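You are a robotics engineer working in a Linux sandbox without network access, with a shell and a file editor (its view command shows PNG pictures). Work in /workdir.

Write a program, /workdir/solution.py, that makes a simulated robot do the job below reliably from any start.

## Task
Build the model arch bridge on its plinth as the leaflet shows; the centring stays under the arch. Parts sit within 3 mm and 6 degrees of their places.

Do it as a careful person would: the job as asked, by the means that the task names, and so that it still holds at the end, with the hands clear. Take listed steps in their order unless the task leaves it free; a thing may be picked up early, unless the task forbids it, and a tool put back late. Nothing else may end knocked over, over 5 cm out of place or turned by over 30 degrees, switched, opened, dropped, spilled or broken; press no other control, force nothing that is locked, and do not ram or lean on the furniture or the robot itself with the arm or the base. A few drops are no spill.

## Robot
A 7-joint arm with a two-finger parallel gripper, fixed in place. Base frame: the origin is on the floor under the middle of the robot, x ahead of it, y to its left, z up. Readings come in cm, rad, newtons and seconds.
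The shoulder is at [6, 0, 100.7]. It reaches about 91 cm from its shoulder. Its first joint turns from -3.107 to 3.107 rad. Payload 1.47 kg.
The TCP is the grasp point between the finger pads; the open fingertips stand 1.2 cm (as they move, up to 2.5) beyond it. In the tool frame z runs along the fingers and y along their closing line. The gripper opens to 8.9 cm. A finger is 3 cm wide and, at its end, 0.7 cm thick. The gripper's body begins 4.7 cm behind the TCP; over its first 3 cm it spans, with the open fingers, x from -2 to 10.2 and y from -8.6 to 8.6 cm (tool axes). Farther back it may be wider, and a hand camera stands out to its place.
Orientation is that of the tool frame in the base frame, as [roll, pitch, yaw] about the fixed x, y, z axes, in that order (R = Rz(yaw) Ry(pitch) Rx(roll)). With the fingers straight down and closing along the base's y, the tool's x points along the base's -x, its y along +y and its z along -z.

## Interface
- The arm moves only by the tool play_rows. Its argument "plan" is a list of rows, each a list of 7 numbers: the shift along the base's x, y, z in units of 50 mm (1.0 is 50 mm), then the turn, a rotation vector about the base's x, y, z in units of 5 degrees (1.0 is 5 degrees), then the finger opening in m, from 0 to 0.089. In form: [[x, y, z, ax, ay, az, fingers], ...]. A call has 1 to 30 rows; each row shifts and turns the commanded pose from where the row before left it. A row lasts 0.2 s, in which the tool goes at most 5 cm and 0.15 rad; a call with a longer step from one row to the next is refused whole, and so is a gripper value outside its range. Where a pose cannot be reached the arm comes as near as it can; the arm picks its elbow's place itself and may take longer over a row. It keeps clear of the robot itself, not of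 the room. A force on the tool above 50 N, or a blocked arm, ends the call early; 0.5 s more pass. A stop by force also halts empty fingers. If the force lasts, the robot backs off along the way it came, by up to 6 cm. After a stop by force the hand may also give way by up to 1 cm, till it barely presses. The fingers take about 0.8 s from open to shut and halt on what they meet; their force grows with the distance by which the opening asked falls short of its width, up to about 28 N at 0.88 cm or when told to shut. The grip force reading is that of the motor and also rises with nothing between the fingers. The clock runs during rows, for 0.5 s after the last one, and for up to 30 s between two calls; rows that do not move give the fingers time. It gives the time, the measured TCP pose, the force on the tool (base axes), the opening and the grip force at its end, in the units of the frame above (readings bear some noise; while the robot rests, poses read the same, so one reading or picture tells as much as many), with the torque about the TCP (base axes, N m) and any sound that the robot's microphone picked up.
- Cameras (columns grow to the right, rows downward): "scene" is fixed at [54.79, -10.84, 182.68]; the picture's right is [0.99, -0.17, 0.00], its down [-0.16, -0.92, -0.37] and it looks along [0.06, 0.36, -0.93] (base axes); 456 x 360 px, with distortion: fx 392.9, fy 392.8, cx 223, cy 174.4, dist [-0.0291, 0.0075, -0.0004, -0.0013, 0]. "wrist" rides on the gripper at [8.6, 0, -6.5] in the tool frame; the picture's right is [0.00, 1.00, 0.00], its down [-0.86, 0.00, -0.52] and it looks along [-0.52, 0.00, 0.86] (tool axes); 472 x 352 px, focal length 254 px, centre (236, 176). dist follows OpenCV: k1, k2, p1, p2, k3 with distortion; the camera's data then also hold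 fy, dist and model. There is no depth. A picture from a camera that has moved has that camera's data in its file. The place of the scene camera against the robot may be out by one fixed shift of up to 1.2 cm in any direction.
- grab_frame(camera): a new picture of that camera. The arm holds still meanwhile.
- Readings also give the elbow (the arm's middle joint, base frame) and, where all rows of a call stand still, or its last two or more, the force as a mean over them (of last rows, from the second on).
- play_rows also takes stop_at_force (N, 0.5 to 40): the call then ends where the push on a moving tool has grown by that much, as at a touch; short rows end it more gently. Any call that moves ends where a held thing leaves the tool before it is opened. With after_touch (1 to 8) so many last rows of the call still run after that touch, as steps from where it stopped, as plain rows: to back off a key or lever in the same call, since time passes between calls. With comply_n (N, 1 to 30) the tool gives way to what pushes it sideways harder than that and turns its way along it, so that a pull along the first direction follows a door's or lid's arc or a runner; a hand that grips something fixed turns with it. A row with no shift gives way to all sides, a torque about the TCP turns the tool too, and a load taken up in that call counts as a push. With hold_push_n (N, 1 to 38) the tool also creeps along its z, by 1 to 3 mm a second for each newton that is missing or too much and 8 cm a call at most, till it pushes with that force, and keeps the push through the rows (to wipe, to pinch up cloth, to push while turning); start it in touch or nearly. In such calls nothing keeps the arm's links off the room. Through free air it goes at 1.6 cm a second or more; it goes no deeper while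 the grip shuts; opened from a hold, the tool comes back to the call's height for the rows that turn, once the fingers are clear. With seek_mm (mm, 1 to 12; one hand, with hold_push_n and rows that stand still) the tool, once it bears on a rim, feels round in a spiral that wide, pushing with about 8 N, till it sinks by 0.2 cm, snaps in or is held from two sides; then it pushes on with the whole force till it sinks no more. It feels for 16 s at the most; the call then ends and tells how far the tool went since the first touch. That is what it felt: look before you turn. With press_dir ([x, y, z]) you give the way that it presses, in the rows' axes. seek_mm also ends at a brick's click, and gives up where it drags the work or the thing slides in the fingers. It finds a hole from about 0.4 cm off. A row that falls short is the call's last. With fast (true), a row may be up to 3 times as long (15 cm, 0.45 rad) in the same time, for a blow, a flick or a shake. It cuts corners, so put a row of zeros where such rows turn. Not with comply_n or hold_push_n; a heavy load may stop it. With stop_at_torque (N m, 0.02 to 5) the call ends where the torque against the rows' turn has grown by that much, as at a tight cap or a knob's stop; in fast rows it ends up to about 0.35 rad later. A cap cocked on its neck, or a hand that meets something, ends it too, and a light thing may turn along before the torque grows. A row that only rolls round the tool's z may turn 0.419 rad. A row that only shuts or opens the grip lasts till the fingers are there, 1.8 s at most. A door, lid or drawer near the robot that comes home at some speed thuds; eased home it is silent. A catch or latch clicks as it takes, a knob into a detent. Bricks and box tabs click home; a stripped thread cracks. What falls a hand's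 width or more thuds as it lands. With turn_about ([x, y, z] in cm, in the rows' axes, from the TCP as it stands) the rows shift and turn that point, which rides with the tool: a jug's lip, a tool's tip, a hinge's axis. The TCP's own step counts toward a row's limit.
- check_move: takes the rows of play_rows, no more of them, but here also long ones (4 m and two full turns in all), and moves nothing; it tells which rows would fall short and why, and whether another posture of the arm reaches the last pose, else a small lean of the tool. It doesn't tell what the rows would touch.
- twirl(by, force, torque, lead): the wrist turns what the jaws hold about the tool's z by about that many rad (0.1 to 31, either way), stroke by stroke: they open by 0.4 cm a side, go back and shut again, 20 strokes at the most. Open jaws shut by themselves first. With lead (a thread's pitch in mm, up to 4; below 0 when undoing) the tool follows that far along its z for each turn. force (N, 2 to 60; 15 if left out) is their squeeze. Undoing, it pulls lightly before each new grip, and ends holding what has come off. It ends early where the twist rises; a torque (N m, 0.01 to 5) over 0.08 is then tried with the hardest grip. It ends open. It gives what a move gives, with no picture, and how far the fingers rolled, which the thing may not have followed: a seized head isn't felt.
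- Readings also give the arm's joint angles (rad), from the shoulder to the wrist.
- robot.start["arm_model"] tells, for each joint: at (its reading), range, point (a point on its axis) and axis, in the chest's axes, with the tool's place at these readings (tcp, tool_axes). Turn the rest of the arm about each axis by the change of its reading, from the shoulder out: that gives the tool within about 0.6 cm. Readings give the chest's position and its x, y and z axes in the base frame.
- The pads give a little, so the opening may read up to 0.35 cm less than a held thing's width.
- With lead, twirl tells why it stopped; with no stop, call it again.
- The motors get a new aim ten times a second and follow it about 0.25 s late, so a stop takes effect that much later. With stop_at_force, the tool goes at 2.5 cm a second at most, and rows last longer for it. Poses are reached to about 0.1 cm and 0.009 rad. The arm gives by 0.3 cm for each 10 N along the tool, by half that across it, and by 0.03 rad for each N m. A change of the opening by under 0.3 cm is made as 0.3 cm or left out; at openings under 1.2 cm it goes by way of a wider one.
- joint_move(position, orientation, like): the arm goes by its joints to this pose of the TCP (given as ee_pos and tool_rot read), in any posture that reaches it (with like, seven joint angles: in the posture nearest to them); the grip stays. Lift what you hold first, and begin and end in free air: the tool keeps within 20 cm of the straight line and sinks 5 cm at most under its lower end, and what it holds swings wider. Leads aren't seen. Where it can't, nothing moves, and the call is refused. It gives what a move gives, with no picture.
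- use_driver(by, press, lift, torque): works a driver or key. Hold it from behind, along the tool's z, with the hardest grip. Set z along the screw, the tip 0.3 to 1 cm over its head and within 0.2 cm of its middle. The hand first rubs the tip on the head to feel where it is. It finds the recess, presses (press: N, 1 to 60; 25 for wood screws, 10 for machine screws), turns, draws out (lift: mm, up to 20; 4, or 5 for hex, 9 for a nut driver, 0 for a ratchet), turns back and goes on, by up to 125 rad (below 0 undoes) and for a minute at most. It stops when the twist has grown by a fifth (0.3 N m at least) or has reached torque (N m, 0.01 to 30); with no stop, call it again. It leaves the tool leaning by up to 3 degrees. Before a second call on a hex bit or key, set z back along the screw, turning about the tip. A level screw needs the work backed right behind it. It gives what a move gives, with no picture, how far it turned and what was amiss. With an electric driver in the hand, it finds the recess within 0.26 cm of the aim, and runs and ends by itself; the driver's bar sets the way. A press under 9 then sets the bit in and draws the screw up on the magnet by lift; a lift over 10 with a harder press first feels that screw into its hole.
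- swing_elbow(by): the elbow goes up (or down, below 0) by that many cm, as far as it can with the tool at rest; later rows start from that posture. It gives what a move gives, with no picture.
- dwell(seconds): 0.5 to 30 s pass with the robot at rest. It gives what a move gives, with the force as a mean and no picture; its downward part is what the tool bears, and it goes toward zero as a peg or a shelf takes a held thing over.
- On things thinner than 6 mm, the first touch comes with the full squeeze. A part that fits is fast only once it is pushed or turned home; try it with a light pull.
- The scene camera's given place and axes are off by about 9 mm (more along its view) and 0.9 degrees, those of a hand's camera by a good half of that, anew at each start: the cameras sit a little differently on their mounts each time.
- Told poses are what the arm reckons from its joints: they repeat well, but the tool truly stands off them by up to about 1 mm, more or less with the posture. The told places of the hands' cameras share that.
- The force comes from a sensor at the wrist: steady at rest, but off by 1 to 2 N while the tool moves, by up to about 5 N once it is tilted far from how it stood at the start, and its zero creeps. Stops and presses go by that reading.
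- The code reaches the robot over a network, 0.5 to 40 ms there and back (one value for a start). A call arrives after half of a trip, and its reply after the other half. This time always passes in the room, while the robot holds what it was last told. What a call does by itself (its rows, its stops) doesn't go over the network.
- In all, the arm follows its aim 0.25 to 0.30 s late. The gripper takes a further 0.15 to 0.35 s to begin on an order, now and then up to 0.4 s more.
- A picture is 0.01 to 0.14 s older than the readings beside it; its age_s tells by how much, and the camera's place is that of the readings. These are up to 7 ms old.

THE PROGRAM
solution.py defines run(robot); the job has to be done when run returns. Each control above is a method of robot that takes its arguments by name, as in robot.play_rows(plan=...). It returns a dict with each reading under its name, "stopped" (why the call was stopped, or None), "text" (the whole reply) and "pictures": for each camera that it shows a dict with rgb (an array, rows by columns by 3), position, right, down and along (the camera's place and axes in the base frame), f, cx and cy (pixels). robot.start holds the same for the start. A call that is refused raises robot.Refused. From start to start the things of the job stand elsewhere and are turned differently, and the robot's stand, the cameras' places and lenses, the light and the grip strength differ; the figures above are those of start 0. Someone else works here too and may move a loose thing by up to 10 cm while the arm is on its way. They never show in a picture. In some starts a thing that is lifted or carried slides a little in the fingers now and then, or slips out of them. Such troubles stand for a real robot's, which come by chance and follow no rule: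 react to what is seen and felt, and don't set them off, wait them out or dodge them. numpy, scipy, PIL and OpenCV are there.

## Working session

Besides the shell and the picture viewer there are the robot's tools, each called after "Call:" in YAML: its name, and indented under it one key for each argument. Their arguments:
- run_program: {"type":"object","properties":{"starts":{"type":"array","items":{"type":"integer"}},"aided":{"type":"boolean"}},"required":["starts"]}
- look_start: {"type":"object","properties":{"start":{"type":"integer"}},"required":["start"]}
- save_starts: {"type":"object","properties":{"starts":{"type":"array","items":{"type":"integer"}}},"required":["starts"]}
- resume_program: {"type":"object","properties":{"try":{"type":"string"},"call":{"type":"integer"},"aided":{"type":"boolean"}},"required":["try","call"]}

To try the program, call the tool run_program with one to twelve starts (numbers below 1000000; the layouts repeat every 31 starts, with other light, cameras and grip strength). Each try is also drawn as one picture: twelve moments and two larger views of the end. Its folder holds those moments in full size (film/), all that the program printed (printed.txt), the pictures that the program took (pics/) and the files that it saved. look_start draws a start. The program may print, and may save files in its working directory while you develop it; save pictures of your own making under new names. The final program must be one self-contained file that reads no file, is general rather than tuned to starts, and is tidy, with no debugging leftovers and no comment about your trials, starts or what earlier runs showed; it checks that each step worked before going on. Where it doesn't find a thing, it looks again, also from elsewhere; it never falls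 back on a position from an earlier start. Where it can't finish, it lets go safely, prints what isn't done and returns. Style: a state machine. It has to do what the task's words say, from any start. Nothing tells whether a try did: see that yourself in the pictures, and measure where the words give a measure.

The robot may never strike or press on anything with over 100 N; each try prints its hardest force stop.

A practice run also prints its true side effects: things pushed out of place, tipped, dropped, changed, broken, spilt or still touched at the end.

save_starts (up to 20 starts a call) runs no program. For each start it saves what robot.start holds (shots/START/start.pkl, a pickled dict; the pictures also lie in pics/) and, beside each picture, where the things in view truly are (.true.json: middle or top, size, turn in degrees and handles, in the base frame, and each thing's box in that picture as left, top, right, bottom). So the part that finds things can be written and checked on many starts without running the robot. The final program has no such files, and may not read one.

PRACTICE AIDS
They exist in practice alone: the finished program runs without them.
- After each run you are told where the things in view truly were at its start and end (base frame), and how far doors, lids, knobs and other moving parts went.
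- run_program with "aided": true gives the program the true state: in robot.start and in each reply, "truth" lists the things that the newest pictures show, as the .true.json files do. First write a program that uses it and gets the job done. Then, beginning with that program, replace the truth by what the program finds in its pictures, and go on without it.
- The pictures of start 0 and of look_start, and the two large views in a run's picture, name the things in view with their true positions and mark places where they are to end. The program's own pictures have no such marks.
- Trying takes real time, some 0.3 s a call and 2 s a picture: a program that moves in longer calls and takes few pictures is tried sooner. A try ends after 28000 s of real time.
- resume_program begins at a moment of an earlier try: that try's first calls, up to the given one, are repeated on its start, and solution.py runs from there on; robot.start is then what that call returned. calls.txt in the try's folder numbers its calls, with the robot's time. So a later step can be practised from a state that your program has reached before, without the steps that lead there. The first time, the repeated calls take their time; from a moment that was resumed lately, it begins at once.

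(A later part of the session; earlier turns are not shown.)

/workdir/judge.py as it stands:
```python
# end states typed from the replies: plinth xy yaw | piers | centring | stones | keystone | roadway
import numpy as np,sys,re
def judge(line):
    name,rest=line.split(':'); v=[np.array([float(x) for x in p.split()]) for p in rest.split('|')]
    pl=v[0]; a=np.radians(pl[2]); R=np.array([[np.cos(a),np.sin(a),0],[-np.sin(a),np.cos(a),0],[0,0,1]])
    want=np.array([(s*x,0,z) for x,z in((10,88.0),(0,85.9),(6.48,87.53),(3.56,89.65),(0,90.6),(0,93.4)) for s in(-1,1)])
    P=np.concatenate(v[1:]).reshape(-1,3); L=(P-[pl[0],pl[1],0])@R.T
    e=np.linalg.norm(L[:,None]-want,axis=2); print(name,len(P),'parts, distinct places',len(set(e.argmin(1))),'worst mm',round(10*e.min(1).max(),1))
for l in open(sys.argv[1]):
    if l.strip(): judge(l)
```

Call:
run_program:
  starts: [500043,500044,500045,500046,500047,500048,500049,500050,500051,500052,500053,500054]
  aided: false

```text
start 500043: the program ran to its end; ended at 1349 s after 981 calls; force stops 0; side effects: none; picture: runs/036_start500043/film.png
truly, at the start (base frame, cm): bridge pier middle [41.9, 59.9, 86.8], turned 104.0 degrees; bridge pier middle [86.3, 11.7, 86.8], turned 82.0 degrees; arch centring middle [35.9, 48.5, 84.7], turned 15.0 degrees; arch stone middle [28.3, 40.3, 82.9], turned -51.0 degrees; arch stone middle [33.4, 31.8, 82.9], turned -143.0 degrees; arch stone middle [78.3, 4.9, 82.9], turned 139.0 degrees; arch stone middle [74.2, -6.6, 81.8], turned 123.0 degrees; keystone middle [62.8, 3.1, 83.1], turned -119.0 degrees; roadway middle [48.4, 19.4, 82.4], turned -44.0 degrees; model board middle [55.5, 26.5, 80.7], turned -45.0 degrees; bridge plinth middle [57.6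, 28.6, 82.3], turned -45.0 degrees; loan card middle [41.0, 69.3, 80.1], turned -135.0 degrees
truly, at the end (base frame, cm): bridge pier middle [64.7, 21.4, 88.0], turned -46.0 degrees; bridge pier middle [50.6, 35.8, 88.0], turned 134.0 degrees; arch centring middle [57.7, 28.6, 85.9], turned -46.0 degrees; arch stone middle [62.2, 23.9, 87.6], turned -46.0 degrees; arch stone middle [60.2, 26.1, 89.7], turned 134.0 degrees; arch stone middle [55.3, 31.2, 89.6], turned -46.0 degrees; arch stone middle [53.2, 33.2, 87.5], turned -46.0 degrees; keystone middle [57.8, 28.6, 90.6], turned -46.0 degrees; roadway middle [57.6, 28.7, 93.4], turned -46.0 degrees; model board middle [55.5, 26.5, 80.7], turned -45.0 degrees; bridge plinth middle [57.7, 28.6, 82.3], turned -46.0 degrees; bridge leaflet middle [73.2, 44.2, 93.3], turned -45.0 degrees
truly, parts that move: label printer print key slides from 0 (shut) to 3 (open) mm: -0 at the start, -0 to -0 on the way, -0 at the end; label printer z key slides from 0 (shut) to 3 (open) mm: -0 at the start, -0 to -0 on the way, -0 at the end
line_up: the arm was stopped (the held thing left the tool; the commanded pose is now the measured one)
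approach: a part is no longer where it was
line_up: the arm was stopped (the held thing left the tool; the commanded pose is now the measured one)
line_up: the arm was stopped (the held thing left the tool; the commanded pose is now the measured one)
The arch stone has slid in the fingers and is taken anew.
The bridge stands.

start 500044: the program ran to its end; ended at 819 s after 622 calls; force stops 0; side effects: none; picture: runs/036_start500044/film.png
truly, at the start (base frame, cm): bridge pier middle [45.9, 49.9, 86.8], turned -98.0 degrees; bridge pier middle [79.6, 17.1, 86.8], turned 144.0 degrees; arch centring middle [37.8, 43.5, 84.7], turned -42.0 degrees; arch stone middle [28.3, 40.3, 82.9], turned -51.0 degrees; arch stone middle [36.1, 32.6, 82.9], turned 117.0 degrees; arch stone middle [64.1, 8.1, 82.9], turned 104.0 degrees; arch stone middle [59.4, 3.5, 82.9], turned 48.0 degrees; keystone middle [74.1, 10.2, 83.1], turned 45.0 degrees; roadway middle [48.4, 19.4, 82.4], turned -44.0 degrees; lease middle [1.4, 76.4, 80.0], its own corners [[-1.7, 94.3, 80.0], [-16.5, 79.4, 80.0], [4.5, 58.4, 80.0], [19.3, 73.3, 80.0]], 100% lying open; loan card middle [41.0, 69.3, 80.1], turned -135.0 degrees
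truly, at the end (base frame, cm): bridge pier middle [64.9, 21.6, 88.0], turned -45.0 degrees; bridge pier middle [50.7, 35.8, 88.0], turned 135.0 degrees; arch centring middle [57.8, 28.6, 85.9], turned -45.0 degrees; arch stone middle [53.2, 33.2, 87.5], turned 135.0 degrees; arch stone middle [60.4, 26.1, 89.7], turned 135.0 degrees; arch stone middle [55.3, 31.2, 89.6], turned 135.0 degrees; arch stone middle [62.4, 24.0, 87.6], turned -45.0 degrees; keystone middle [57.9, 28.7, 90.6], turned 135.0 degrees; roadway middle [57.8, 28.7, 93.4], turned -45.0 degrees; model board middle [55.5, 26.5, 80.7], turned -45.0 degrees; bridge plinth middle [57.8, 28.7, 82.3], turned -45.0 degrees; bridge leaflet middle [73.4, 44.8, 93.3], turned -46.0 degrees
truly, parts that move: label printer print key slides from 0 (shut) to 3 (open) mm: -0 at the start, -0 to -0 on the way, -0 at the end
The bridge stands.

start 500045: the program ran to its end; ended at 852 s after 627 calls; force stops 0; side effects: none; picture: runs/036_start500045/film.png
truly, at the start (base frame, cm): bridge pier middle [33.7, 56.7, 86.8], turned 133.0 degrees; bridge pier middle [77.1, 15.6, 86.8], turned 22.0 degrees; arch centring middle [27.2, 47.0, 84.7], turned -42.0 degrees; arch stone middle [20.1, 42.6, 82.9], turned -137.0 degrees; arch stone middle [25.0, 35.4, 82.9], turned -172.0 degrees; arch stone middle [49.5, 8.5, 82.9], turned -23.0 degrees; arch stone middle [66.5, 6.9, 82.9], turned -120.0 degrees; keystone middle [62.0, 0.4, 83.1], turned -26.0 degrees; roadway middle [37.8, 23.0, 82.4], turned -44.0 degrees
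truly, at the end (base frame, cm): bridge pier middle [40.1, 39.4, 88.0], turned 134.0 degrees; bridge pier middle [54.2, 25.1, 88.0], turned -46.0 degrees; arch centring middle [47.1, 32.2, 85.9], turned -46.0 degrees; arch stone middle [42.6, 36.9, 87.5], turned 134.0 degrees; arch stone middle [49.6, 29.7, 89.7], turned 134.0 degrees; arch stone middle [44.6, 34.7, 89.6], turned -46.0 degrees; arch stone middle [51.7, 27.6, 87.5], turned 134.0 degrees; keystone middle [47.2, 32.2, 90.6], turned -46.0 degrees; roadway middle [47.1, 32.3, 93.4], turned -45.0 degrees; model board middle [44.9, 30.1, 80.7], turned -45.0 degrees; bridge plinth middle [47.1, 32.2, 82.3], turned -46.0 degrees; bridge leaflet middle [62.6, 47.7, 93.3], turned -45.0 degrees
truly, parts that move: label printer print key slides from 0 (shut) to 3 (open) mm: -0 at the start, -0 to -0 on the way, -0 at the end
The bridge stands.

start 500046: the program ran to its end; ended at 1087 s after 822 calls; force stops 0; side effects: none; picture: runs/036_start500046/film.png
truly, at the start (base frame, cm): bridge pier middle [42.6, 59.7, 86.8], turned -158.0 degrees; bridge pier middle [84.5, 35.5, 82.2], turned -11.0 degrees; arch centring middle [34.3, 54.1, 84.7], turned -42.0 degrees; arch stone middle [26.0, 53.3, 82.9], turned -121.0 degrees; arch stone middle [33.3, 45.9, 82.9], turned -121.0 degrees; arch stone middle [72.9, 24.7, 82.9], turned -131.0 degrees; arch stone middle [62.2, 14.8, 82.9], turned 144.0 degrees; keystone middle [71.6, 14.3, 83.1], turned -11.0 degrees; roadway middle [44.9, 30.1, 82.4], turned -44.0 degrees; model board middle [52.0, 37.1, 80.7], turned -45.0 degrees
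truly, at the end (base frame, cm): bridge pier middle [61.2, 32.2, 88.0], turned -46.0 degrees; bridge pier middle [47.1, 46.4, 88.0], turned 135.0 degrees; arch centring middle [54.2, 39.3, 85.9], turned -45.0 degrees; arch stone middle [56.7, 36.8, 89.7], turned -46.0 degrees; arch stone middle [51.7, 41.9, 89.7], turned -45.0 degrees; arch stone middle [58.7, 34.7, 87.5], turned 134.0 degrees; arch stone middle [49.7, 44.0, 87.5], turned 135.0 degrees; keystone middle [54.2, 39.3, 90.6], turned -46.0 degrees; roadway middle [54.1, 39.4, 93.4], turned -45.0 degrees; model board middle [52.0, 37.1, 80.7], turned -45.0 degrees; bridge plinth middle [54.2, 39.3, 82.3], turned -45.0 degrees; bridge leaflet middle [69.6, 54.8, 93.3], turned -45.0 degrees
truly, parts that move: label printer print key slides from 0 (shut) to 3 (open) mm: -0 at the start, -0 to -0 on the way, -0 at the end
The bridge stands.

start 500047: the program ran to its end; ended at 815 s after 601 calls; force stops 0; side effects: none; picture: runs/036_start500047/film.png
truly, at the start (base frame, cm): bridge pier middle [45.6, 48.4, 86.8], turned 135.0 degrees; bridge pier middle [88.2, 6.9, 86.8], turned 105.0 degrees; arch centring middle [48.9, 41.2, 84.7], turned -131.0 degrees; arch stone middle [32.1, 32.0, 82.9], turned 84.0 degrees; arch stone middle [38.0, 27.4, 82.9], turned 177.0 degrees; arch stone middle [64.3, 3.0, 82.9], turned -62.0 degrees; arch stone middle [72.6, 1.2, 82.9], turned -15.0 degrees; keystone middle [75.2, 9.5, 83.1], turned 148.0 degrees; roadway middle [52.0, 15.9, 82.4], turned -44.0 degrees; model board middle [59.0, 23.0, 80.7], turned -45.0 degrees; bridge plinth middle [61.2, 25.1, 82.3], turned -45.0 degrees
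truly, at the end (base frame, cm): bridge pier middle [68.2, 17.9, 88.0], turned -45.0 degrees; bridge pier middle [54.1, 32.2, 88.0], turned 135.0 degrees; arch centring middle [61.2, 25.1, 85.9], turned -45.0 degrees; arch stone middle [56.7, 29.7, 87.5], turned -45.0 degrees; arch stone middle [58.7, 27.6, 89.6], turned 135.0 degrees; arch stone middle [63.7, 22.5, 89.6], turned -45.0 degrees; arch stone middle [65.7, 20.5, 87.5], turned -45.0 degrees; keystone middle [61.2, 25.1, 90.6], turned 135.0 degrees; roadway middle [61.1, 25.1, 93.4], turned -45.0 degrees; bridge plinth middle [61.1, 25.0, 82.3], turned -45.0 degrees; model board middle [59.0, 23.0, 80.7], turned -45.0 degrees; bridge leaflet middle [76.7, 40.6, 93.3], turned -45.0 degrees
truly, parts that move: label printer print key slides from 0 (shut) to 3 (open) mm: -0 at the start, -0 to -0 on the way, -0 at the end
The bridge stands.

start 500048: the program ran to its end; ended at 845 s after 606 calls; force stops 0; side effects: none; picture: runs/036_start500048/film.png
truly, at the start (base frame, cm): bridge pier middle [44.9, 55.5, 86.8], turned -150.0 degrees; bridge pier middle [84.8, 18.2, 86.8], turned 128.0 degrees; arch centring middle [37.8, 50.6, 84.7], turned -42.0 degrees; arch stone middle [30.3, 49.2, 82.9], turned 133.0 degrees; arch stone middle [33.9, 36.8, 82.9], turned 27.0 degrees; arch stone middle [74.0, 15.4, 82.9], turned -62.0 degrees; arch stone middle [65.0, 6.4, 82.9], turned -61.0 degrees; keystone middle [80.0, 11.5, 83.1], turned 70.0 degrees; roadway middle [48.4, 26.5, 82.4], turned -44.0 degrees
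truly, at the end (base frame, cm): bridge pier middle [64.7, 28.5, 88.0], turned -45.0 degrees; bridge pier middle [50.5, 42.7, 88.0], turned 135.0 degrees; arch centring middle [57.7, 35.7, 85.9], turned -45.0 degrees; arch stone middle [62.2, 31.1, 87.5], turned 135.0 degrees; arch stone middle [53.1, 40.3, 87.5], turned 135.0 degrees; arch stone middle [60.2, 33.2, 89.7], turned -45.0 degrees; arch stone middle [55.2, 38.2, 89.7], turned -45.0 degrees; keystone middle [57.7, 35.7, 90.6], turned 135.0 degrees; roadway middle [57.6, 35.7, 93.4], turned -45.0 degrees; model board middle [55.5, 33.6, 80.7], turned -45.0 degrees; bridge plinth middle [57.7, 35.6, 82.3], turned -45.0 degrees; bridge leaflet middle [73.2, 51.2, 93.3], turned -45.0 degrees
The bridge stands.

start 500049: the program ran to its end; ended at 1025 s after 760 calls; force stops 0; side effects: none; picture: runs/036_start500049/film.png
truly, at the start (base frame, cm): bridge pier middle [48.5, 63.0, 82.2], turned -70.0 degrees; bridge pier middle [77.6, 15.5, 86.8], turned 52.0 degrees; arch centring middle [43.6, 43.4, 84.7], turned -136.0 degrees; arch stone middle [28.3, 40.3, 82.9], turned -51.0 degrees; arch stone middle [33.9, 36.3, 82.9], turned -79.0 degrees; arch stone middle [62.2, 8.2, 82.9], turned 34.0 degrees; arch stone middle [68.2, -2.3, 82.9], turned 146.0 degrees; keystone middle [73.8, 4.9, 83.1], turned -61.0 degrees; roadway middle [48.4, 19.4, 82.4], turned -44.0 degrees; model board middle [55.5, 26.5, 80.7], turned -45.0 degrees; bridge plinth middle [57.6, 28.6, 82.3], turned -45.0 degrees
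truly, at the end (base frame, cm): bridge pier middle [64.8, 21.6, 88.0], turned -45.0 degrees; bridge pier middle [50.5, 35.8, 88.0], turned 135.0 degrees; arch centring middle [57.7, 28.7, 85.9], turned 135.0 degrees; arch stone middle [62.3, 24.1, 87.5], turned -45.0 degrees; arch stone middle [53.1, 33.3, 87.6], turned 135.0 degrees; arch stone middle [55.2, 31.3, 89.6], turned -45.0 degrees; arch stone middle [60.1, 26.1, 89.6], turned 135.0 degrees; keystone middle [57.6, 28.8, 90.6], turned -45.0 degrees; roadway middle [57.7, 28.7, 93.4], turned -45.0 degrees; model board middle [55.5, 26.5, 80.7], turned -45.0 degrees; bridge plinth middle [57.6, 28.6, 82.3], turned -45.0 degrees; bridge leaflet middle [73.2, 44.2, 93.3], turned -45.0 degrees
truly, parts that move: label printer print key slides from 0 (shut) to 3 (open) mm: -0 at the start, -0 to -0 on the way, -0 at the end
The pier has slid in the fingers and is taken anew.
The centring has slid in the fingers and is taken anew.
The bridge stands.

start 500050: the program ran to its end; ended at 1693 s after 1314 calls; force stops 0; side effects: none; picture: runs/036_start500050/film.png
truly, at the start (base frame, cm): bridge pier middle [40.9, 52.2, 86.8], turned 164.0 degrees; bridge pier middle [80.3, 12.9, 86.8], turned -145.0 degrees; arch centring middle [34.3, 40.0, 84.7], turned -42.0 degrees; arch stone middle [24.7, 36.8, 82.9], turned -51.0 degrees; arch stone middle [27.9, 29.9, 82.9], turned 156.0 degrees; arch stone middle [75.5, 6.4, 82.9], turned -105.0 degrees; arch stone middle [63.4, -6.7, 82.9], turned -97.0 degrees; keystone middle [65.5, 5.3, 83.1], turned -22.0 degrees; roadway middle [44.9, 15.9, 82.4], turned -44.0 degrees; model board middle [52.0, 23.0, 80.7], turned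 -45.0 degrees; bridge plinth middle [54.1, 25.1, 82.3], turned -45.0 degrees
truly, at the end (base frame, cm): bridge pier middle [47.0, 32.2, 88.0], turned 135.0 degrees; bridge pier middle [61.1, 17.9, 88.0], turned -45.0 degrees; arch centring middle [54.0, 25.1, 85.9], turned -45.0 degrees; arch stone middle [58.6, 20.5, 87.5], turned -45.0 degrees; arch stone middle [51.5, 27.6, 89.6], turned 135.0 degrees; arch stone middle [49.4, 29.7, 87.6], turned -45.0 degrees; arch stone middle [56.5, 22.5, 89.6], turned -45.0 degrees; keystone middle [53.9, 25.1, 90.6], turned -45.0 degrees; roadway middle [48.8, 18.1, 82.4], turned -42.0 degrees; model board middle [52.0, 23.0, 80.7], turned -45.0 degrees; bridge plinth middle [54.0, 25.0, 82.3], turned -45.0 degrees; bridge leaflet middle [69.6, 40.6, 93.3], turned -45.0 degrees
truly, parts that move: label printer print key slides from 0 (shut) to 3 (open) mm: -0 at the start, -0 to -0 on the way, -0 at the end
The arch stone has slid in the fingers and is taken anew.
The keystone has slid in the fingers and is taken anew.
line_up: the arm was stopped (the held thing left the tool; the commanded pose is now the measured one)
choose: no part can be reached
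choose: no part can be reached
choose: no part can be reached
choose: no part can be reached
choose: no part can be reached
Not done: roadway

start 500051: the program ran to its end; ended at 865 s after 653 calls; force stops 0; side effects: none; picture: runs/036_start500051/film.png
truly, at the start (base frame, cm): bridge pier middle [35.0, 52.0, 86.8], turned 135.0 degrees; bridge pier middle [78.3, 10.0, 86.8], turned 140.0 degrees; arch centring middle [30.8, 43.5, 84.7], turned -42.0 degrees; arch stone middle [21.2, 40.3, 82.9], turned -51.0 degrees; arch stone middle [25.5, 34.6, 82.9], turned 71.0 degrees; arch stone middle [54.1, 3.9, 82.9], turned 47.0 degrees; arch stone middle [68.6, 2.8, 82.9], turned -38.0 degrees; keystone middle [61.8, 9.5, 83.1], turned 87.0 degrees; roadway middle [41.4, 19.4, 82.4], turned -44.0 degrees; bridge plinth middle [50.6, 28.6, 82.3], turned -45.0 degrees; model board middle [48.4, 26.5, 80.7], turned -45.0 degrees; bridge leaflet middle [66.1, 44.2, 93.3], turned -45.0 degrees
truly, at the end (base frame, cm): bridge pier middle [43.5, 35.8, 88.0], turned 135.0 degrees; bridge pier middle [57.7, 21.5, 88.0], turned -45.0 degrees; arch centring middle [50.6, 28.7, 85.9], turned -45.0 degrees; arch stone middle [53.1, 26.1, 89.6], turned -45.0 degrees; arch stone middle [55.3, 24.1, 87.6], turned 135.0 degrees; arch stone middle [46.0, 33.2, 87.5], turned 135.0 degrees; arch stone middle [48.1, 31.2, 89.6], turned -45.0 degrees; keystone middle [50.7, 28.6, 90.6], turned 135.0 degrees; roadway middle [50.5, 28.7, 93.4], turned -45.0 degrees; bridge plinth middle [50.6, 28.6, 82.3], turned -45.0 degrees; model board middle [48.4, 26.5, 80.7], turned -45.0 degrees; bridge leaflet middle [66.1, 44.2, 93.3], turned -45.0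 degrees
truly, parts that move: label printer print key slides from 0 (shut) to 3 (open) mm: -0 at the start, -0 to -0 on the way, -0 at the end
approach: a part is no longer where it was
The bridge stands.

start 500052: the program ran to its end; ended at 1600 s after 1190 calls; force stops 0; side effects: none; picture: runs/036_start500052/film.png
truly, at the start (base frame, cm): bridge pier middle [40.3, 60.7, 86.8], turned 14.0 degrees; bridge pier middle [78.5, 22.6, 86.8], turned 92.0 degrees; arch centring middle [37.8, 50.6, 84.7], turned -42.0 degrees; arch stone middle [26.5, 43.9, 82.9], turned 48.0 degrees; arch stone middle [36.4, 40.8, 82.9], turned 86.0 degrees; arch stone middle [76.2, 10.3, 82.9], turned -175.0 degrees; arch stone middle [65.1, 10.8, 82.9], turned -44.0 degrees; keystone middle [67.7, 2.9, 83.1], turned -142.0 degrees; roadway middle [48.4, 26.5, 82.4], turned -44.0 degrees; model board middle [55.5, 33.6, 80.7], turned -45.0 degrees; bridge plinth middle [57.6, 35.7, 82.3], turned -45.0 degrees
truly, at the end (base frame, cm): bridge pier middle [64.7, 28.6, 88.0], turned -45.0 degrees; bridge pier middle [50.6, 42.8, 88.0], turned 135.0 degrees; arch centring middle [57.7, 35.7, 85.9], turned -45.0 degrees; arch stone middle [53.2, 40.3, 87.5], turned 135.0 degrees; arch stone middle [62.2, 31.1, 87.5], turned 135.0 degrees; arch stone middle [60.3, 33.2, 89.7], turned 135.0 degrees; arch stone middle [55.2, 38.2, 89.6], turned -45.0 degrees; keystone middle [57.7, 35.7, 90.6], turned 134.0 degrees; roadway middle [57.8, 35.7, 93.4], turned -45.0 degrees; model board middle [55.5, 33.6, 80.7], turned -45.0 degrees; bridge plinth middle [57.7, 35.7, 82.3], turned -45.0 degrees; bridge leaflet middle [73.9, 52.1, 93.3], turned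 -48.0 degrees
truly, parts that move: label printer print key slides from 0 (shut) to 3 (open) mm: -0 at the start, -0 to -0 on the way, -0 at the end
approach: a part is no longer where it was
approach: a part is no longer where it was
The bridge stands.

start 500053: the program ran to its end; ended at 865 s after 635 calls; force stops 1, the hardest at 58 N; side effects: none; picture: runs/036_start500053/film.png
truly, at the start (base frame, cm): bridge pier middle [29.6, 55.8, 86.8], turned 25.0 degrees; bridge pier middle [74.7, 21.7, 86.8], turned -128.0 degrees; arch centring middle [23.7, 50.6, 84.7], turned -42.0 degrees; arch stone middle [14.8, 49.3, 82.9], turned 74.0 degrees; arch stone middle [23.1, 42.7, 82.9], turned 43.0 degrees; arch stone middle [55.1, 15.9, 82.9], turned 175.0 degrees; arch stone middle [65.8, 11.2, 82.9], turned -160.0 degrees; keystone middle [63.3, 19.3, 83.1], turned 173.0 degrees; roadway middle [34.3, 26.5, 82.4], turned -44.0 degrees; bridge plinth middle [43.5, 35.7, 82.3], turned -45.0 degrees; model board middle [41.4, 33.6, 80.7], turned -45.0 degrees; bridge leaflet middle [59.0, 51.2, 93.3], turned -45.0 degrees
truly, at the end (base frame, cm): bridge pier middle [50.5, 28.4, 88.0], turned -45.0 degrees; bridge pier middle [36.4, 42.7, 88.0], turned 134.0 degrees; arch centring middle [43.6, 35.5, 85.9], turned -45.0 degrees; arch stone middle [48.1, 31.0, 87.6], turned 135.0 degrees; arch stone middle [46.0, 33.0, 89.7], turned 134.0 degrees; arch stone middle [41.0, 38.0, 89.6], turned 134.0 degrees; arch stone middle [39.0, 40.1, 87.5], turned -46.0 degrees; keystone middle [43.5, 35.5, 90.6], turned 134.0 degrees; roadway middle [43.6, 35.5, 93.4], turned -45.0 degrees; model board middle [41.4, 33.6, 80.7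], turned -45.0 degrees; bridge plinth middle [43.5, 35.6, 82.3], turned -45.0 degrees; bridge leaflet middle [63.9, 52.5, 93.3], turned -59.0 degrees
truly, parts that move: embossing press lever turns from 0 (shut) to 48 (open) degrees: -0 at the start, -0 to -0 on the way, -0 at the end
locate: the arm was stopped (the force on the tool passed its limit at 58 N (the readings are from after the stop); the commanded pose is now the measured one)
The bridge stands.

start 500054: the program ran to its end; ended at 887 s after 632 calls; force stops 0; side effects: none; picture: runs/036_start500054/film.png
truly, at the start (base frame, cm): bridge pier middle [51.3, 50.5, 86.8], turned -168.0 degrees; bridge pier middle [85.5, 14.4, 86.8], turned 170.0 degrees; arch centring middle [44.9, 43.5, 84.7], turned -42.0 degrees; arch stone middle [37.3, 39.6, 82.9], turned -33.0 degrees; arch stone middle [41.4, 34.3, 82.9], turned -48.0 degrees; arch stone middle [75.0, 4.5, 82.9], turned -117.0 degrees; arch stone middle [76.4, -4.3, 82.9], turned 104.0 degrees; keystone middle [90.1, -0.1, 81.8], turned -55.0 degrees; roadway middle [55.5, 19.4, 82.4], turned -44.0 degrees
truly, at the end (base frame, cm): bridge pier middle [71.8, 21.5, 88.0], turned -45.0 degrees; bridge pier middle [57.7, 35.8, 88.0], turned 135.0 degrees; arch centring middle [64.8, 28.6, 85.9], turned -45.0 degrees; arch stone middle [69.3, 24.1, 87.5], turned -45.0 degrees; arch stone middle [67.3, 26.2, 89.7], turned -45.0 degrees; arch stone middle [62.3, 31.2, 89.6], turned -45.0 degrees; arch stone middle [60.2, 33.3, 87.5], turned -45.0 degrees; keystone middle [64.8, 28.7, 90.6], turned -45.0 degrees; roadway middle [64.8, 28.7, 93.4], turned -45.0 degrees; model board middle [62.6, 26.5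, 80.7], turned -45.0 degrees; bridge plinth middle [64.7, 28.6, 82.3], turned -45.0 degrees; bridge leaflet middle [80.2, 44.2, 93.3], turned -45.0 degrees
truly, parts that move: label printer print key slides from 0 (shut) to 3 (open) mm: -0 at the start, -0 to -0 on the way, -0 at the end
The bridge stands.
```

```bash
cd /workdir; cat > ends036.txt <<'E'
500043: 57.7 28.6 -45.6 | 64.7 21.4 88.0 50.6 35.8 88.0 57.7 28.6 85.9 62.2 23.9 87.6 60.2 26.1 89.7 55.3 31.2 89.6 53.2 33.2 87.5 57.8 28.6 90.6 57.6 28.7 93.4
500044: 57.8 28.7 -45 | 64.9 21.6 88.0 50.7 35.8 88.0 57.8 28.6 85.9 53.2 33.2 87.5 60.4 26.1 89.7 55.3 31.2 89.6 62.4 24.0 87.6 57.9 28.7 90.6 57.8 28.7 93.4
500045: 47.1 32.2 -45.6 | 40.1 39.4 88.0 54.2 25.1 88.0 47.1 32.2 85.9 42.6 36.9 87.5 49.6 29.7 89.7 44.6 34.7 89.6 51.7 27.6 87.5 47.2 32.2 90.6 47.1 32.3 93.4
500046: 54.2 39.3 -45 | 61.2 32.2 88.0 47.1 46.4 88.0 54.2 39.3 85.9 56.7 36.8 89.7 51.7 41.9 89.7 58.7 34.7 87.5 49.7 44.0 87.5 54.2 39.3 90.6 54.1 39.4 93.4
500047: 61.1 25.0 -45 | 68.2 17.9 88.0 54.1 32.2 88.0 61.2 25.1 85.9 56.7 29.7 87.5 58.7 27.6 89.6 63.7 22.5 89.6 65.7 20.5 87.5 61.2 25.1 90.6 61.1 25.1 93.4
500048: 57.7 35.6 -45 | 64.7 28.5 88.0 50.5 42.7 88.0 57.7 35.7 85.9 62.2 31.1 87.5 53.1 40.3 87.5 60.2 33.2 89.7 55.2 38.2 89.7 57.7 35.7 90.6 57.6 35.7 93.4
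500049: 57.6 28.6 -45 | 64.8 21.6 88.0 50.5 35.8 88.0 57.7 28.7 85.9 62.3 24.1 87.5 53.1 33.3 87.6 55.2 31.3 89.6 60.1 26.1 89.6 57.6 28.8 90.6 57.7 28.7 93.4
500050: 54.0 25.0 -45 | 47.0 32.2 88.0 61.1 17.9 88.0 54.0 25.1 85.9 58.6 20.5 87.5 51.5 27.6 89.6 49.4 29.7 87.6 56.5 22.5 89.6 53.9 25.1 90.6 48.8 18.1 82.4
500051: 50.6 28.6 -45 | 43.5 35.8 88.0 57.7 21.5 88.0 50.6 28.7 85.9 53.1 26.1 89.6 55.3 24.1 87.6 46.0 33.2 87.5 48.1 31.2 89.6 50.7 28.6 90.6 50.5 28.7 93.4
500052: 57.7 35.7 -45 | 64.7 28.6 88.0 50.6 42.8 88.0 57.7 35.7 85.9 53.2 40.3 87.5 62.2 31.1 87.5 60.3 33.2 89.7 55.2 38.2 89.6 57.7 35.7 90.6 57.8 35.7 93.4
500053: 43.5 35.6 -45 | 50.5 28.4 88.0 36.4 42.7 88.0 43.6 35.5 85.9 48.1 31.0 87.6 46.0 33.0 89.7 41.0 38.0 89.6 39.0 40.1 87.5 43.5 35.5 90.6 43.6 35.5 93.4
500054: 64.7 28.6 -45 | 71.8 21.5 88.0 57.7 35.8 88.0 64.8 28.6 85.9 69.3 24.1 87.5 67.3 26.2 89.7 62.3 31.2 89.6 60.2 33.3 87.5 64.8 28.7 90.6 64.8 28.7 93.4
E
python judge.py ends036.txt
ls runs/036_start500053 runs/036_start500053/pics | head -40; head -40 runs/036_start500053/calls.txt | cut -c1-260
```

```text
500043 9 parts, distinct places 9 worst mm 1.4
500044 9 parts, distinct places 9 worst mm 1.4
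500045 9 parts, distinct places 9 worst mm 1.1
500046 9 parts, distinct places 9 worst mm 1.5
500047 9 parts, distinct places 9 worst mm 2.2
500048 9 parts, distinct places 9 worst mm 1.4
500049 9 parts, distinct places 9 worst mm 2.2
500050 9 parts, distinct places 8 worst mm 93.2
500051 9 parts, distinct places 9 worst mm 1.6
500052 9 parts, distinct places 9 worst mm 1.0
500053 9 parts, distinct places 9 worst mm 1.5
500054 9 parts, distinct places 9 worst mm 1.5
runs/036_start500053:
calls.txt
film
film.png
pics
printed.txt
solution.py

runs/036_start500053/pics:
000_scene.json
000_scene.png
000_wrist.json
000_wrist.png
018_scene.json
018_scene.png
025_wrist.json
025_wrist.png
031_wrist.json
031_wrist.png
037_wrist.json
037_wrist.png
046_wrist.json
046_wrist.png
065_wrist.json
065_wrist.png
072_wrist.json
072_wrist.png
082_wrist.json
082_wrist.png
090_wrist.json
090_wrist.png
113_wrist.json
113_wrist.png
120_wrist.json
120_wrist.png
127_wrist.json
127_wrist.png
149_wrist.json
149_wrist.png
165_wrist.json
1 2.4 s joint_move
2 3.5 s joint_move
3 4.6 s joint_move
4 5.7 s joint_move
5 6.8 s joint_move
6 7.9 s joint_move
7 9.0 s joint_move
8 10.1 s joint_move
9 11.2 s joint_move
10 12.2 s joint_move
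11 13.3 s joint_move
12 14.4 s joint_move
13 15.5 s joint_move
14 16.7 s joint_move
15 16.7 s grab_frame
16 19.1 s joint_move
17 20.1 s joint_move
18 22.0 s joint_move
19 23.1 s joint_move
20 24.1 s dwell
21 24.1 s grab_frame
22 27.4 s joint_move
23 28.4 s joint_move
24 29.4 s joint_move
25 30.4 s dwell
26 30.5 s grab_frame
27 31.9 s joint_move
28 32.9 s joint_move
29 34.0 s joint_move
30 35.0 s dwell
31 35.0 s grab_frame
32 37.1 s joint_move
33 38.2 s joint_move
34 39.3 s joint_move
35 40.5 s joint_move
36 42.4 s joint_move
37 43.5 s dwell
38 43.5 s grab_frame
39 44.7 s joint_move
40 45.8 s joint_move
```

View /workdir/runs/036_start500053/film.png

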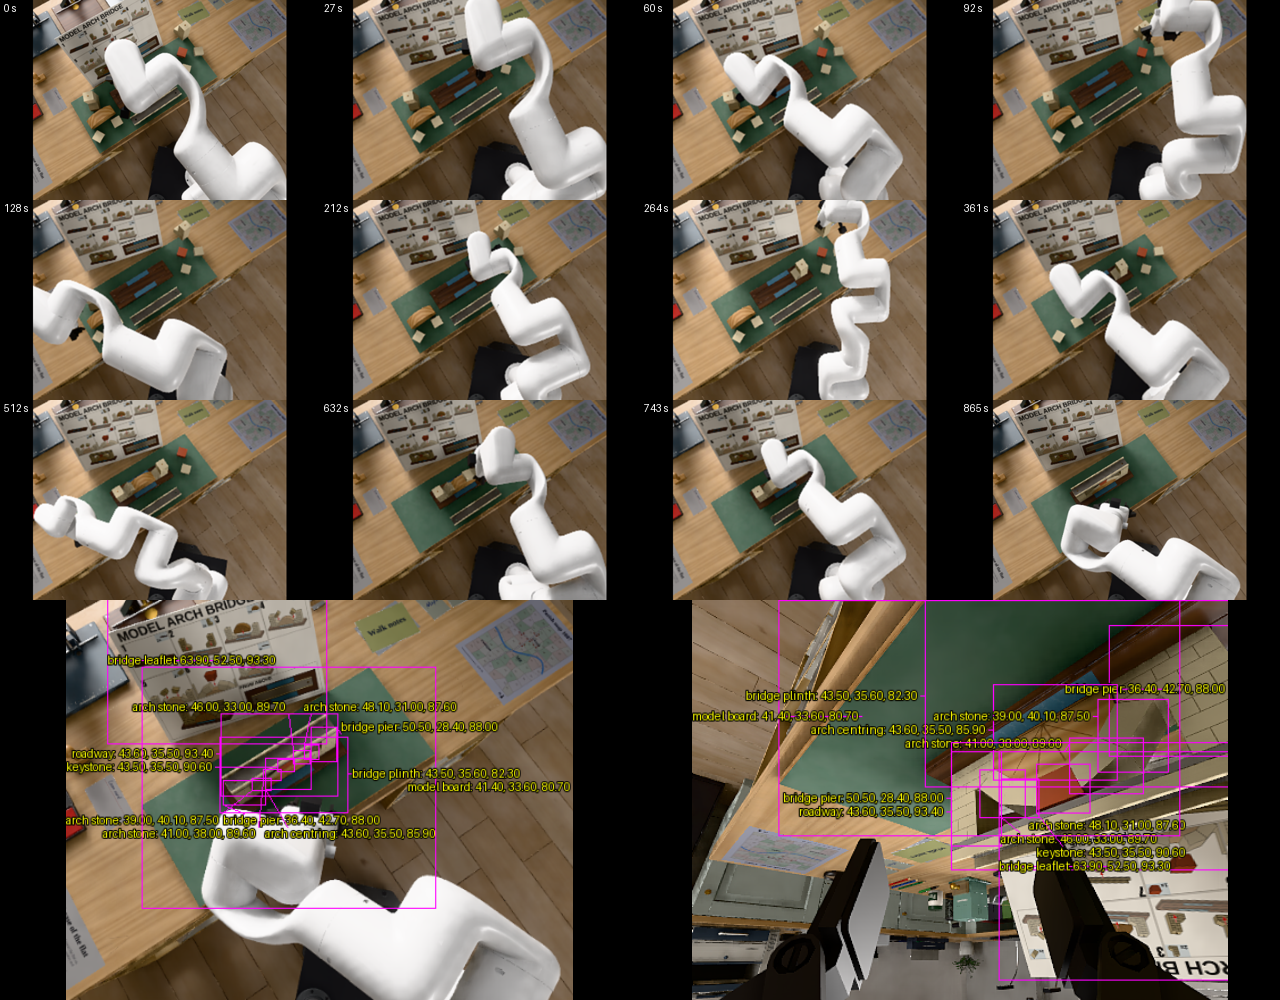

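```bash
cd /workdir; cat src/f_find.py src/g_room.py src/j_bench.py
```

```text
# ---------------------------------------------------------------- finding the board

def board_template():
    """Points in the site frame, with the weight that green and that blue has at each."""
    rows = []
    for x in np.arange(-37.5, 38, 3):
        for y in np.arange(-20.5, 15, 2.9):
            on_board = BOARD_X[0] < x < BOARD_X[1] and BOARD_Y[0] < y < BOARD_Y[1]
            if abs(x) < 15 and abs(y) < 4.5:
                rows.append((x, y, RAIL, -1.5, 0))
            elif not (abs(x) < 17 and -16 < y < 6):
                rows.append((x, y, 0, 1 if on_board else -1, 0))
    for x in np.arange(-8.25, 9, 1.5):
        for y in (-5.8, -4.2, -3.0, -1.5, 1.5, 3.0, 4.2, 5.8):
            water = abs(x) < WATER_X and WATER_Y[0] < abs(y) < WATER_Y[1]
            rows.append((x, y, RAIL, 0, 3 if water else -1.5))
    return np.array(rows)


def guess_site(pictures, shoulder):
    """Where the green board with the blue river on its plinth fits the pictures best, and how well (0 to 1)."""
    template, random = board_template(), np.random.default_rng(0)
    cameras, seeds = [], []
    for picture in pictures:
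        lens = np.array([[picture["f"], 0, picture["cx"]], [0, picture["f"], picture["cy"]], [0, 0, 1]])
        image = cv2.undistort(np.asarray(picture["rgb"]), lens, np.array(picture.get("dist", np.zeros(5)), float))
        red, green, blue = np.log(cv2.GaussianBlur(image.astype(np.float32), (0, 0), 1) + 12).transpose(2, 0, 1)
        is_blue = np.clip((blue - red - 0.15) / 0.1, 0, 1) * np.clip((blue - green + 0.1) / 0.1, 0, 1)
        is_green = np.clip((green - red - 0.03) / 0.1, 0, 1) * np.clip((green - blue) / 0.05, 0, 1) * (1 - is_blue)
        maps = cv2.GaussianBlur(np.dstack([is_green, is_blue]), (0, 0), 1.5)
        maps[[0, -1]] = maps[:, [0, -1]] = 0
        matrix = lens @ np.array([picture["right"], picture["down"], picture["along"]])
        cameras.append((maps, matrix, np.asarray(picture["position"])))
        chance = (is_green + 10 * is_blue + 1e-6).ravel().astype(float)
        rows, columns = np.divmod(random.choice(len(chance), 6000, p=chance / chance.sum()), image.shape[1])
        rays = np.c_[columns, rows, np.ones(len(rows))] @ np.linalg.inv(matrix).T
        drop = shoulder[2] + random.uniform(-40, 0, len(rays)) - picture["position"][2]
        places = picture["position"] + rays * (drop / np.minimum(rays[:, 2], -1e-3))[:, None]
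        away = np.arctan2(places[:, 1] - shoulder[1], places[:, 0] - shoulder[0])
        seeds.append(np.c_[places, away - np.pi / 2 + random.uniform(-1.2, 1.2, len(rays))])
    guesses = np.vstack(seeds)
    guesses = guesses[norm(guesses[:, :3] - shoulder) < 110]
    if not len(guesses):
        return np.eye(4), 0.0
    for spread in 4 * 0.75 ** np.arange(14):
        points = template[:, :3] @ about_z(guesses[:, 3]).transpose(0, 2, 1) + guesses[:, None, :3]
        scores = np.zeros(len(guesses))
        for maps, matrix, eye in cameras:
            pixels = (points - eye) @ matrix.T
            at = np.clip(pixels[..., :2] / np.maximum(pixels[..., 2:], 1), 0, np.array(maps.shape[1::-1]) - 1)
            scores += np.sum(maps[at[..., 1].astype(int), at[..., 0].astype(int)] * template[:, 3:], axis=(1, 2))
        best = guesses[np.argsort(-scores)[:60]]
        parents = np.repeat(best, 30, 0)
        noise = random.normal(size=(len(parents), 5)) * spread
        guesses = np.vstack([best, parents + noise[:, :4] * [0.6, 0.6, 0.3, 0.025]
                             + noise[:, 4:] * np.c_[unit(parents[:, :3] - cameras[-1][2]), np.zeros(len(parents))]])
    full = np.maximum(template[:, 3:], 0).sum() * len(cameras)
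    return pose(best[0, :3], about_z(best[0, 3])), scores.max() / full


# ---------------------------------------------------------------- keeping clear

OPEN = 8.9
BODY = [Solid([(x * a, y * b, z) for a, b, z in ((2.3, 5.0, -4.6), (3.7, 4.9, -15)) for x in (-1, 1) for y in (-1, 1)]),
        Solid([(x, y, z) for x, z in ((9.5, -6.3), (7.2, -7.5), (8.4, -9.8), (10.8, -8.6)) for y in (-1.3, 1.3)]),
        Solid([(x, y, z) for x, z in ((7.6, -8.3), (3.2, -11.0), (3.6, -12.3), (8.3, -9.4)) for y in (-0.6, 0.6)]),
        box((-5.7, -3.0), (-2, 2), (-11.7, -8.0)),
        box((-3.7, 3.7), (-5.0, 5.0), (-18, -15))]


def hand_solids(opening, held=None):
    """The hand's solids in the tool frame, each with the gap to keep; `held` is a Thing posed in that frame."""
    fingers = finger_solids(opening)
    solids = [(s, 0.0 if i % 4 < 3 else 0.2) for i, s in enumerate(fingers)] + [(s, 0.3) for s in BODY]
    if held is not None:
        solids += [(Solid(apply(held.at, s.corners)), 0.0) for s in held.shape.solids]
    return solids


def clearance(tools, solids, obstacles, enough=3.0):
    """For each tool pose, the least room between the tool's solids and the obstacles, up to `enough`."""
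    tools = np.reshape(tools, (-1, 4, 4))
    room = np.full(len(tools), enough, float)
    middles, radii = np.array([s.middle for s, _ in solids]), np.array([s.radius + gap for s, gap in solids])
    for thing in obstacles:
        local = inverse(thing.at) @ tools
        axes, places = local[:, :3, :3], local[:, :3, 3]
        centres = middles @ axes.transpose(0, 2, 1) + places[:, None]
        for fixed in thing.shape.solids:
            near = fixed.distance(centres) - radii < room[:, None]
            for k in np.flatnonzero(near.any(0)):
                (solid, gap), rows = solids[k], np.flatnonzero(near[:, k] & (room > -0.5))
                ours = solid.corners @ axes[rows].transpose(0, 2, 1) + places[rows, None]
                theirs = (fixed.corners - places[rows, None]) @ axes[rows]
                apart = np.maximum(((ours @ fixed.normals.T).min(1) + fixed.offsets).max(1),
                                   ((theirs @ solid.normals.T).min(1) + solid.offsets).max(1))
                room[rows] = np.minimum(room[rows], apart - gap)
    return room


def arm_clearance(kinematics, postures, obstacles):
    """For each posture, the least room between the obstacles and the links from the elbow to the flange."""
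    tools, elbows, wrists = kinematics.forward(postures)
    axis = [tools[:, :3, 3] - back * tools[:, :3, 2] for back in (20, 25)]
    centres = np.stack([elbows + part * (wrists - elbows) for part in (0, 0.3, 0.55, 0.8, 1)] + axis, 1)
    radii = np.array([7.5, 7.5, 7.5, 7.5, 7.0, 4.6, 5.0])
    return np.min([(thing.distance(centres) - radii).min(1) for thing in obstacles], axis=0, initial=99.0)


# ---------------------------------------------------------------- keeping track of the parts

# Wished-for views: the place looked at (x, y), the distance, the camera's side and its tilt (degrees).
PLINTH_VIEWS = [(0, 0, 29, -10, 0), (0, 0, 29, -60, 30), (0, 0, 29, -90, -15), (0, 0, 29, -170, -10),
                (0, 0, 29, 120, 40)]
SIDE_VIEWS = [(-29, 0, 36, -170, 0), (29, 0, 34, -160, 0), (29, 0, 38, -90, 0), (29, 0, 36, -20, 15),
              (-29, 0, 34, -20, 5), (-29, 0, 38, -90, 0)]
EVERYWHERE = ((-48, 48), (-21, 28))
# How a part may have slid between the pads: across the fingers, along them, and the angle.
SLIDES = [(0, 0, 0), (0, 0.6, 0), (0, 1.2, 0), (0.6, 0, 0), (-0.6, 0, 0), (0.5, 0.5, 0), (-0.5, 0.5, 0),
          (0, 0.3, 0.15), (0, 0.3, -0.15), (0, 0.3, 0.3), (0, 0.3, -0.3)]
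FAR_SLIDES = [(0.3, 0.9, 0), (0.5, 1.4, 0), (-0.5, 1.4, 0), (0, 1.8, 0)]
SLIDING = (0.3, 0.3, 1e-4, 1e-5, 1e-5, 0.02)
LEAFLET_PLAY = 4.0            # how far behind its usual place the leaflet may stand
PIER_SET_IN = 0.3             # a pier is set down this far short of the end of the pocket, and then slid there


class Bench:
    """Where the site and the parts are."""

    def __init__(self, arm):
        self.arm, self.site, self.plinth = arm, np.eye(4), Thing(PLINTH, np.eye(4))
        self.parts, self.lost, self.newest = [], [], None
        self.plinth_astray, self.leaflet = False, LEAFLET

    def on_site(self, *shapes):
        return [Thing(shape, self.site) for shape in shapes]

    def fixtures(self):
        return self.on_site(BOARD, DESK_TOP, self.leaflet) + [self.plinth]

    def missing(self):
        counts = {shape: count - sum(part.shape is shape for part in self.parts) for shape, count in KIT.items()}
        return {shape: count for shape, count in counts.items() if count}

    def obstacles(self, but=None):
        unseen = self.on_site(UNSEEN) if sum(self.missing().values()) > (self.arm.held is not None) else []
        return self.fixtures() + self.on_site(DESK_THINGS) + unseen + [part for part in self.parts if part is not but]

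    def part_in(self, slot):
        """The part that sits well in the slot, if any; more is asked of the one that has just been set."""
        for part in self.parts:
            limits = (0.22, 4 * DEG) if part is self.newest else (0.29, 5.5 * DEG)
            if part.shape is slot.shape and np.all(np.less(slot.miss(self.plinth, part), limits)):
                return part
        return None

    def built(self):
        return [part for part in map(self.part_in, SLOTS) if part]

    def fitted(self, slot, target):
        """The pose to let a part down to, given the parts that are there."""
        along, middle = self.plinth.at[:3, 0], self.plinth.at[:3, 3]
        if slot.shape is PIER:
            return shifted(target, -PIER_SET_IN * target[:3, 0])
        piers = [part for part in self.built() if part.shape is PIER]
        if slot.shape is ROADWAY:
            left, right = (apply(pier.at, (PEG_X - PIER_X, 0, PIER_TOP)) for pier in piers)
            way = unit(right - left) * np.sign(target[:3, 0] @ along)
            return pose((left + right) / 2, turn(np.cross(target[:3, 0], way)) @ target[:3, :3])
        between = np.mean([pier.at[:3, 3] for pier in piers], axis=0) - middle
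        outwards = np.sign((target[:3, 3] - middle) @ along) * (slot.shape is STONE)
        return shifted(target, (between @ along + 0.04 * outwards) * along)

    def look(self, x, y, distance, yaw, tilt, z=1.0, obstacles=None):
        """A picture of a place of the site frame, with the camera on the side `yaw` (degrees) if it can be."""
        heading = np.arctan2(self.site[1, 0], self.site[0, 0])
        return self.arm.look(apply(self.site, (x, y, z)), distance, heading + yaw * DEG, tilt * DEG,
                             obstacles or self.obstacles())

    def find_site(self, scene_picture, side):
        """Finds the plinth, and from its looks how the hand camera sits; gives the pictures taken."""
        shoulder, mount, plinth = self.arm.kinematics.shoulder, self.arm.mount, self.plinth
        self.site, score = guess_site([scene_picture], shoulder)
        if score < 0.15:
            raise Trouble("the scene camera doesn't show the board")
        views = [self.look(0, -2, 46, side, 0, obstacles=self.on_site(UNSURE))]
        plinth.at = guess_site([self.arm.last_picture], shoulder)[0]
        fit([plinth], views, reaches=(10, 7, 5, 3, 2), spread=(2, 2, 2, 0.01, 0.01, 0.1))
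        log("overview", agreement(plinth, views))
        if agreement(plinth, views)[0] < 0.6:
            raise Trouble("the hand camera doesn't show the plinth")
        self.site = plinth.at
        views += [self.look(*wish) for wish in PLINTH_VIEWS]
        ray, results = unit(self.site[:3, 3] - views[0].camera[:3, 3]), []
        for depth in (0, -1.2, 1.2, -2.4, 2.4, -3.6, 3.6):
            plinth.at, mount.correction = shifted(self.site, depth * ray), np.eye(4)
            for view in views:
                view.slack = np.zeros(6)
            fit([plinth], views, reaches=(12, 9, 6, 4, 3, 2, 1.5), slack=ARM_NOISE, calibrate=True)
            results.append((agreement(plinth, views)[0], plinth.at, mount.correction, [view.slack for view in views]))
        score, plinth.at, mount.correction, slacks = max(results, key=lambda result: result[0])
        self.site = plinth.at
        log("site", [round(r[0], 2) for r in results], self.site[:3, 3], difference(np.eye(4), mount.correction))
        if score < 0.65:
            raise Trouble("the pictures of the plinth don't agree")
        for view, slack in zip(views, slacks):
            view.slack = slack
        mount.cast = colour_cast(plinth, views)
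        log("cast", mount.cast)
        return views

    def showing(self, part, views, share=0.4):
        others = [other for other in self.parts if other is not part] + self.on_site(LEAFLET)
        return [view for view in views if view.shows(apply(part.at, part.shape.core), others).mean() > share]

    def refit(self, part, views, spread=(0.3, 0.06)):
        """The part as the views show it, and how well they do (None if they show too little of it).

        A part in its slot counts as shifted only where the views clearly say so.
        """
        views, rivals = self.showing(part, views), []
        others = [other for other in self.parts if other is not part] + self.on_site(LEAFLET) + [self.plinth]
        if not views:
            return part, None
        inertia = 0.0 if part not in self.built() else 0.06 if part is self.newest else 0.2
        for bonus, reaches, spread in ((inertia, (2, 1.5), (0.03, 0.006)), (0.0, (6, 4, 2.5, 1.5), spread)):
            seen = Thing(part.shape, part.at)
            fit([seen], views, others, reaches=reaches, spread=spread)
            score, marks = agreement(seen, views, others)
            if marks <= 25:
                break
            rivals.append((score + bonus, seen, score))
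        return max(rivals, key=lambda rival: rival[0], default=(0, part, None))[1:]

    def forget(self, part):
        self.parts.remove(part)
        self.lost.append(part)

    def update(self, views, least=LIKELY):
        """Measures the parts that the views show, and forgets those that aren't where they were.

        The centring is half hidden once it bears stones, but can't have gone while they are in their places.
        """
        for part in list(self.parts):
            seen, score = self.refit(part, views)
            if score is not None: log("  refit", part.shape.name, score, difference(part.at, seen.at))
            if score is None:
                continue
            if score >= least:
                part.at = seen.at if len(self.showing(part, views)) > 1 else part.at
            elif part.shape is not CENTRING or all(other.shape is not STONE for other in self.built()):
                self.forget(part)

    def find_missing(self, views, region, seed):
        """Searches the views for the missing parts; each find has to hold its own in a second, closer search."""
        fixtures = self.on_site(BOARD, DESK_TOP) + [self.plinth, Thing(LEAFLET, self.site @ pose(LEAFLET_PLAY * Y))]

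        def search(count, region, hints, seed):
            return find_parts(shape, count, views, self.site, fixtures, self.parts, region, hints, seed)

        for shape, count in self.missing().items():
            hints = [part.at for part in self.lost if part.shape is shape]
            hints += [self.plinth.at @ slot.ways[0] for slot in SLOTS if slot.shape is shape]
            for part in search(count, region, hints, seed):
                x, y, _ = apply(inverse(self.site), part.middle)
                self.parts += search(1, ((x - 2, x + 2.1), (y - 2, y + 2.1)), [part.at], seed + 1)
                log("found", self.parts[-1])
        if not self.missing():
            self.lost = []

    def follow_plinth(self, views):
        """Measures the plinth, which slides easily and takes the parts on it along."""
        load = [self.plinth] + [part for part in self.parts if self.on_plinth(part)]

        def moved_to(at):
            return [Thing(thing.shape, at @ inverse(self.plinth.at) @ thing.at) for thing in load]

        def rival(at):
            return joint_agreement(moved_to(at), views, [part for part in self.parts if part not in load])[0], at

        if agreement(self.plinth, views, self.parts)[1] < 100:
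            return
        score = rival(self.plinth.at)[0]
        rivals = [(max(score + 0.05, 0.5), self.plinth.at)]
        for start in [self.plinth.at] + (guess_plinth(self.plinth.at, views) if score < 0.4 else []):
            seen = Thing(PLINTH, start)
            fit([seen], views, self.parts, reaches=(8, 5, 3, 2, 1.5), spread=SLIDING)
            rivals.append(rival(seen.at))
        for thing, moved in zip(load, moved_to(max(rivals, key=lambda rival: rival[0])[1])):
            thing.at = moved.at
        log("  plinth", [r[0] for r in rivals], difference(np.eye(4), inverse(self.site) @ self.plinth.at))

    def on_plinth(self, part):
        return self.plinth.distance(np.r_[part.middle[:2], self.plinth.at[2, 3]]) < 0.5

    def steady(self, view, slack=ARM_NOISE):
        """Corrects the view's pose by what it shows of the plinth and of the parts on it."""
        held, built = self.arm.held, self.built()
        landmarks = [Thing(thing.shape, thing.at) for thing in [self.plinth] + built]
        others = [part for part in self.parts if part not in built]
        others += [Thing(held.shape, view.hand @ held.at)] if held else []
        fit(landmarks, [view], others, reaches=(4, 2.5, 1.5), spread=FIXED, slack=slack)
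        score, marks = joint_agreement(landmarks, [view], others)
        log("  steady", view.slack, score, marks)
        self.plinth_astray |= marks > 60 and score < 0.45

    def review(self, views):
        """Measures all that the views show."""
        self.follow_plinth(views)
        for view in views:
            self.steady(view)
        self.update(views)

    def measure_held(self, view, turning=None):
        """Finds how the held part sits in the fingers.

        It has most likely stayed put; else it has slid and turned between the pads, or been `turning` as they shut.
        """
        held, hand, others = self.arm.held, view.hand, self.parts + [self.plinth]

        def tried(start, spread, bonus=0.0):
            """The rank, the agreement and the pose of a fit; one that rests on few marks ranks lower."""
            part = Thing(held.shape, hand @ start)
            fit([part], [view], others, reaches=(8, 5, 3, 2, 1.5), spread=spread, axes=hand[:3, :3])
            score, marks = agreement(part, [view], others)
            return score * marks / (marks + 8) + bonus, score, inverse(hand) @ part.at

        def slid(start, slides):
            centre = apply(start, held.shape.middle) * Z
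            return [tried(pose(centre + (x, 0, z), about_y(angle)) @ pose(-centre) @ start,
                          (0.4, 0.1, 0.4, 0.01, 0.08, 0.01), -0.2 * abs(angle)) for x, z, angle in slides]

        rivals = [tried(held.at, (0.1, 0.1, 0.1, 0.01, 0.02, 0.01), 0.05)]
        sinkings = [(-drop * hand[2, 0], -drop * hand[2, 2], 0) for drop in np.arange(0.6, 3.1, 0.4)]
        if turning is not None:
            rivals += [tried(nudged(held.at, part * difference(held.at, turning)), (0.4, 0.1))
                       for part in np.linspace(0, 1, 7)] + slid(turning, SLIDES + FAR_SLIDES + sinkings)
        elif rivals[0][1] < 0.88:
            rivals += slid(held.at, SLIDES + sinkings)
        _, score, at = max(rivals, key=lambda rival: rival[0])
        log("  held", [round(r[1], 2) for r in rivals], difference(held.at, at))
        if score < 0.45:
            raise Trouble(f"the {held.shape.name} isn't seen in the fingers")
        held.at = at
```

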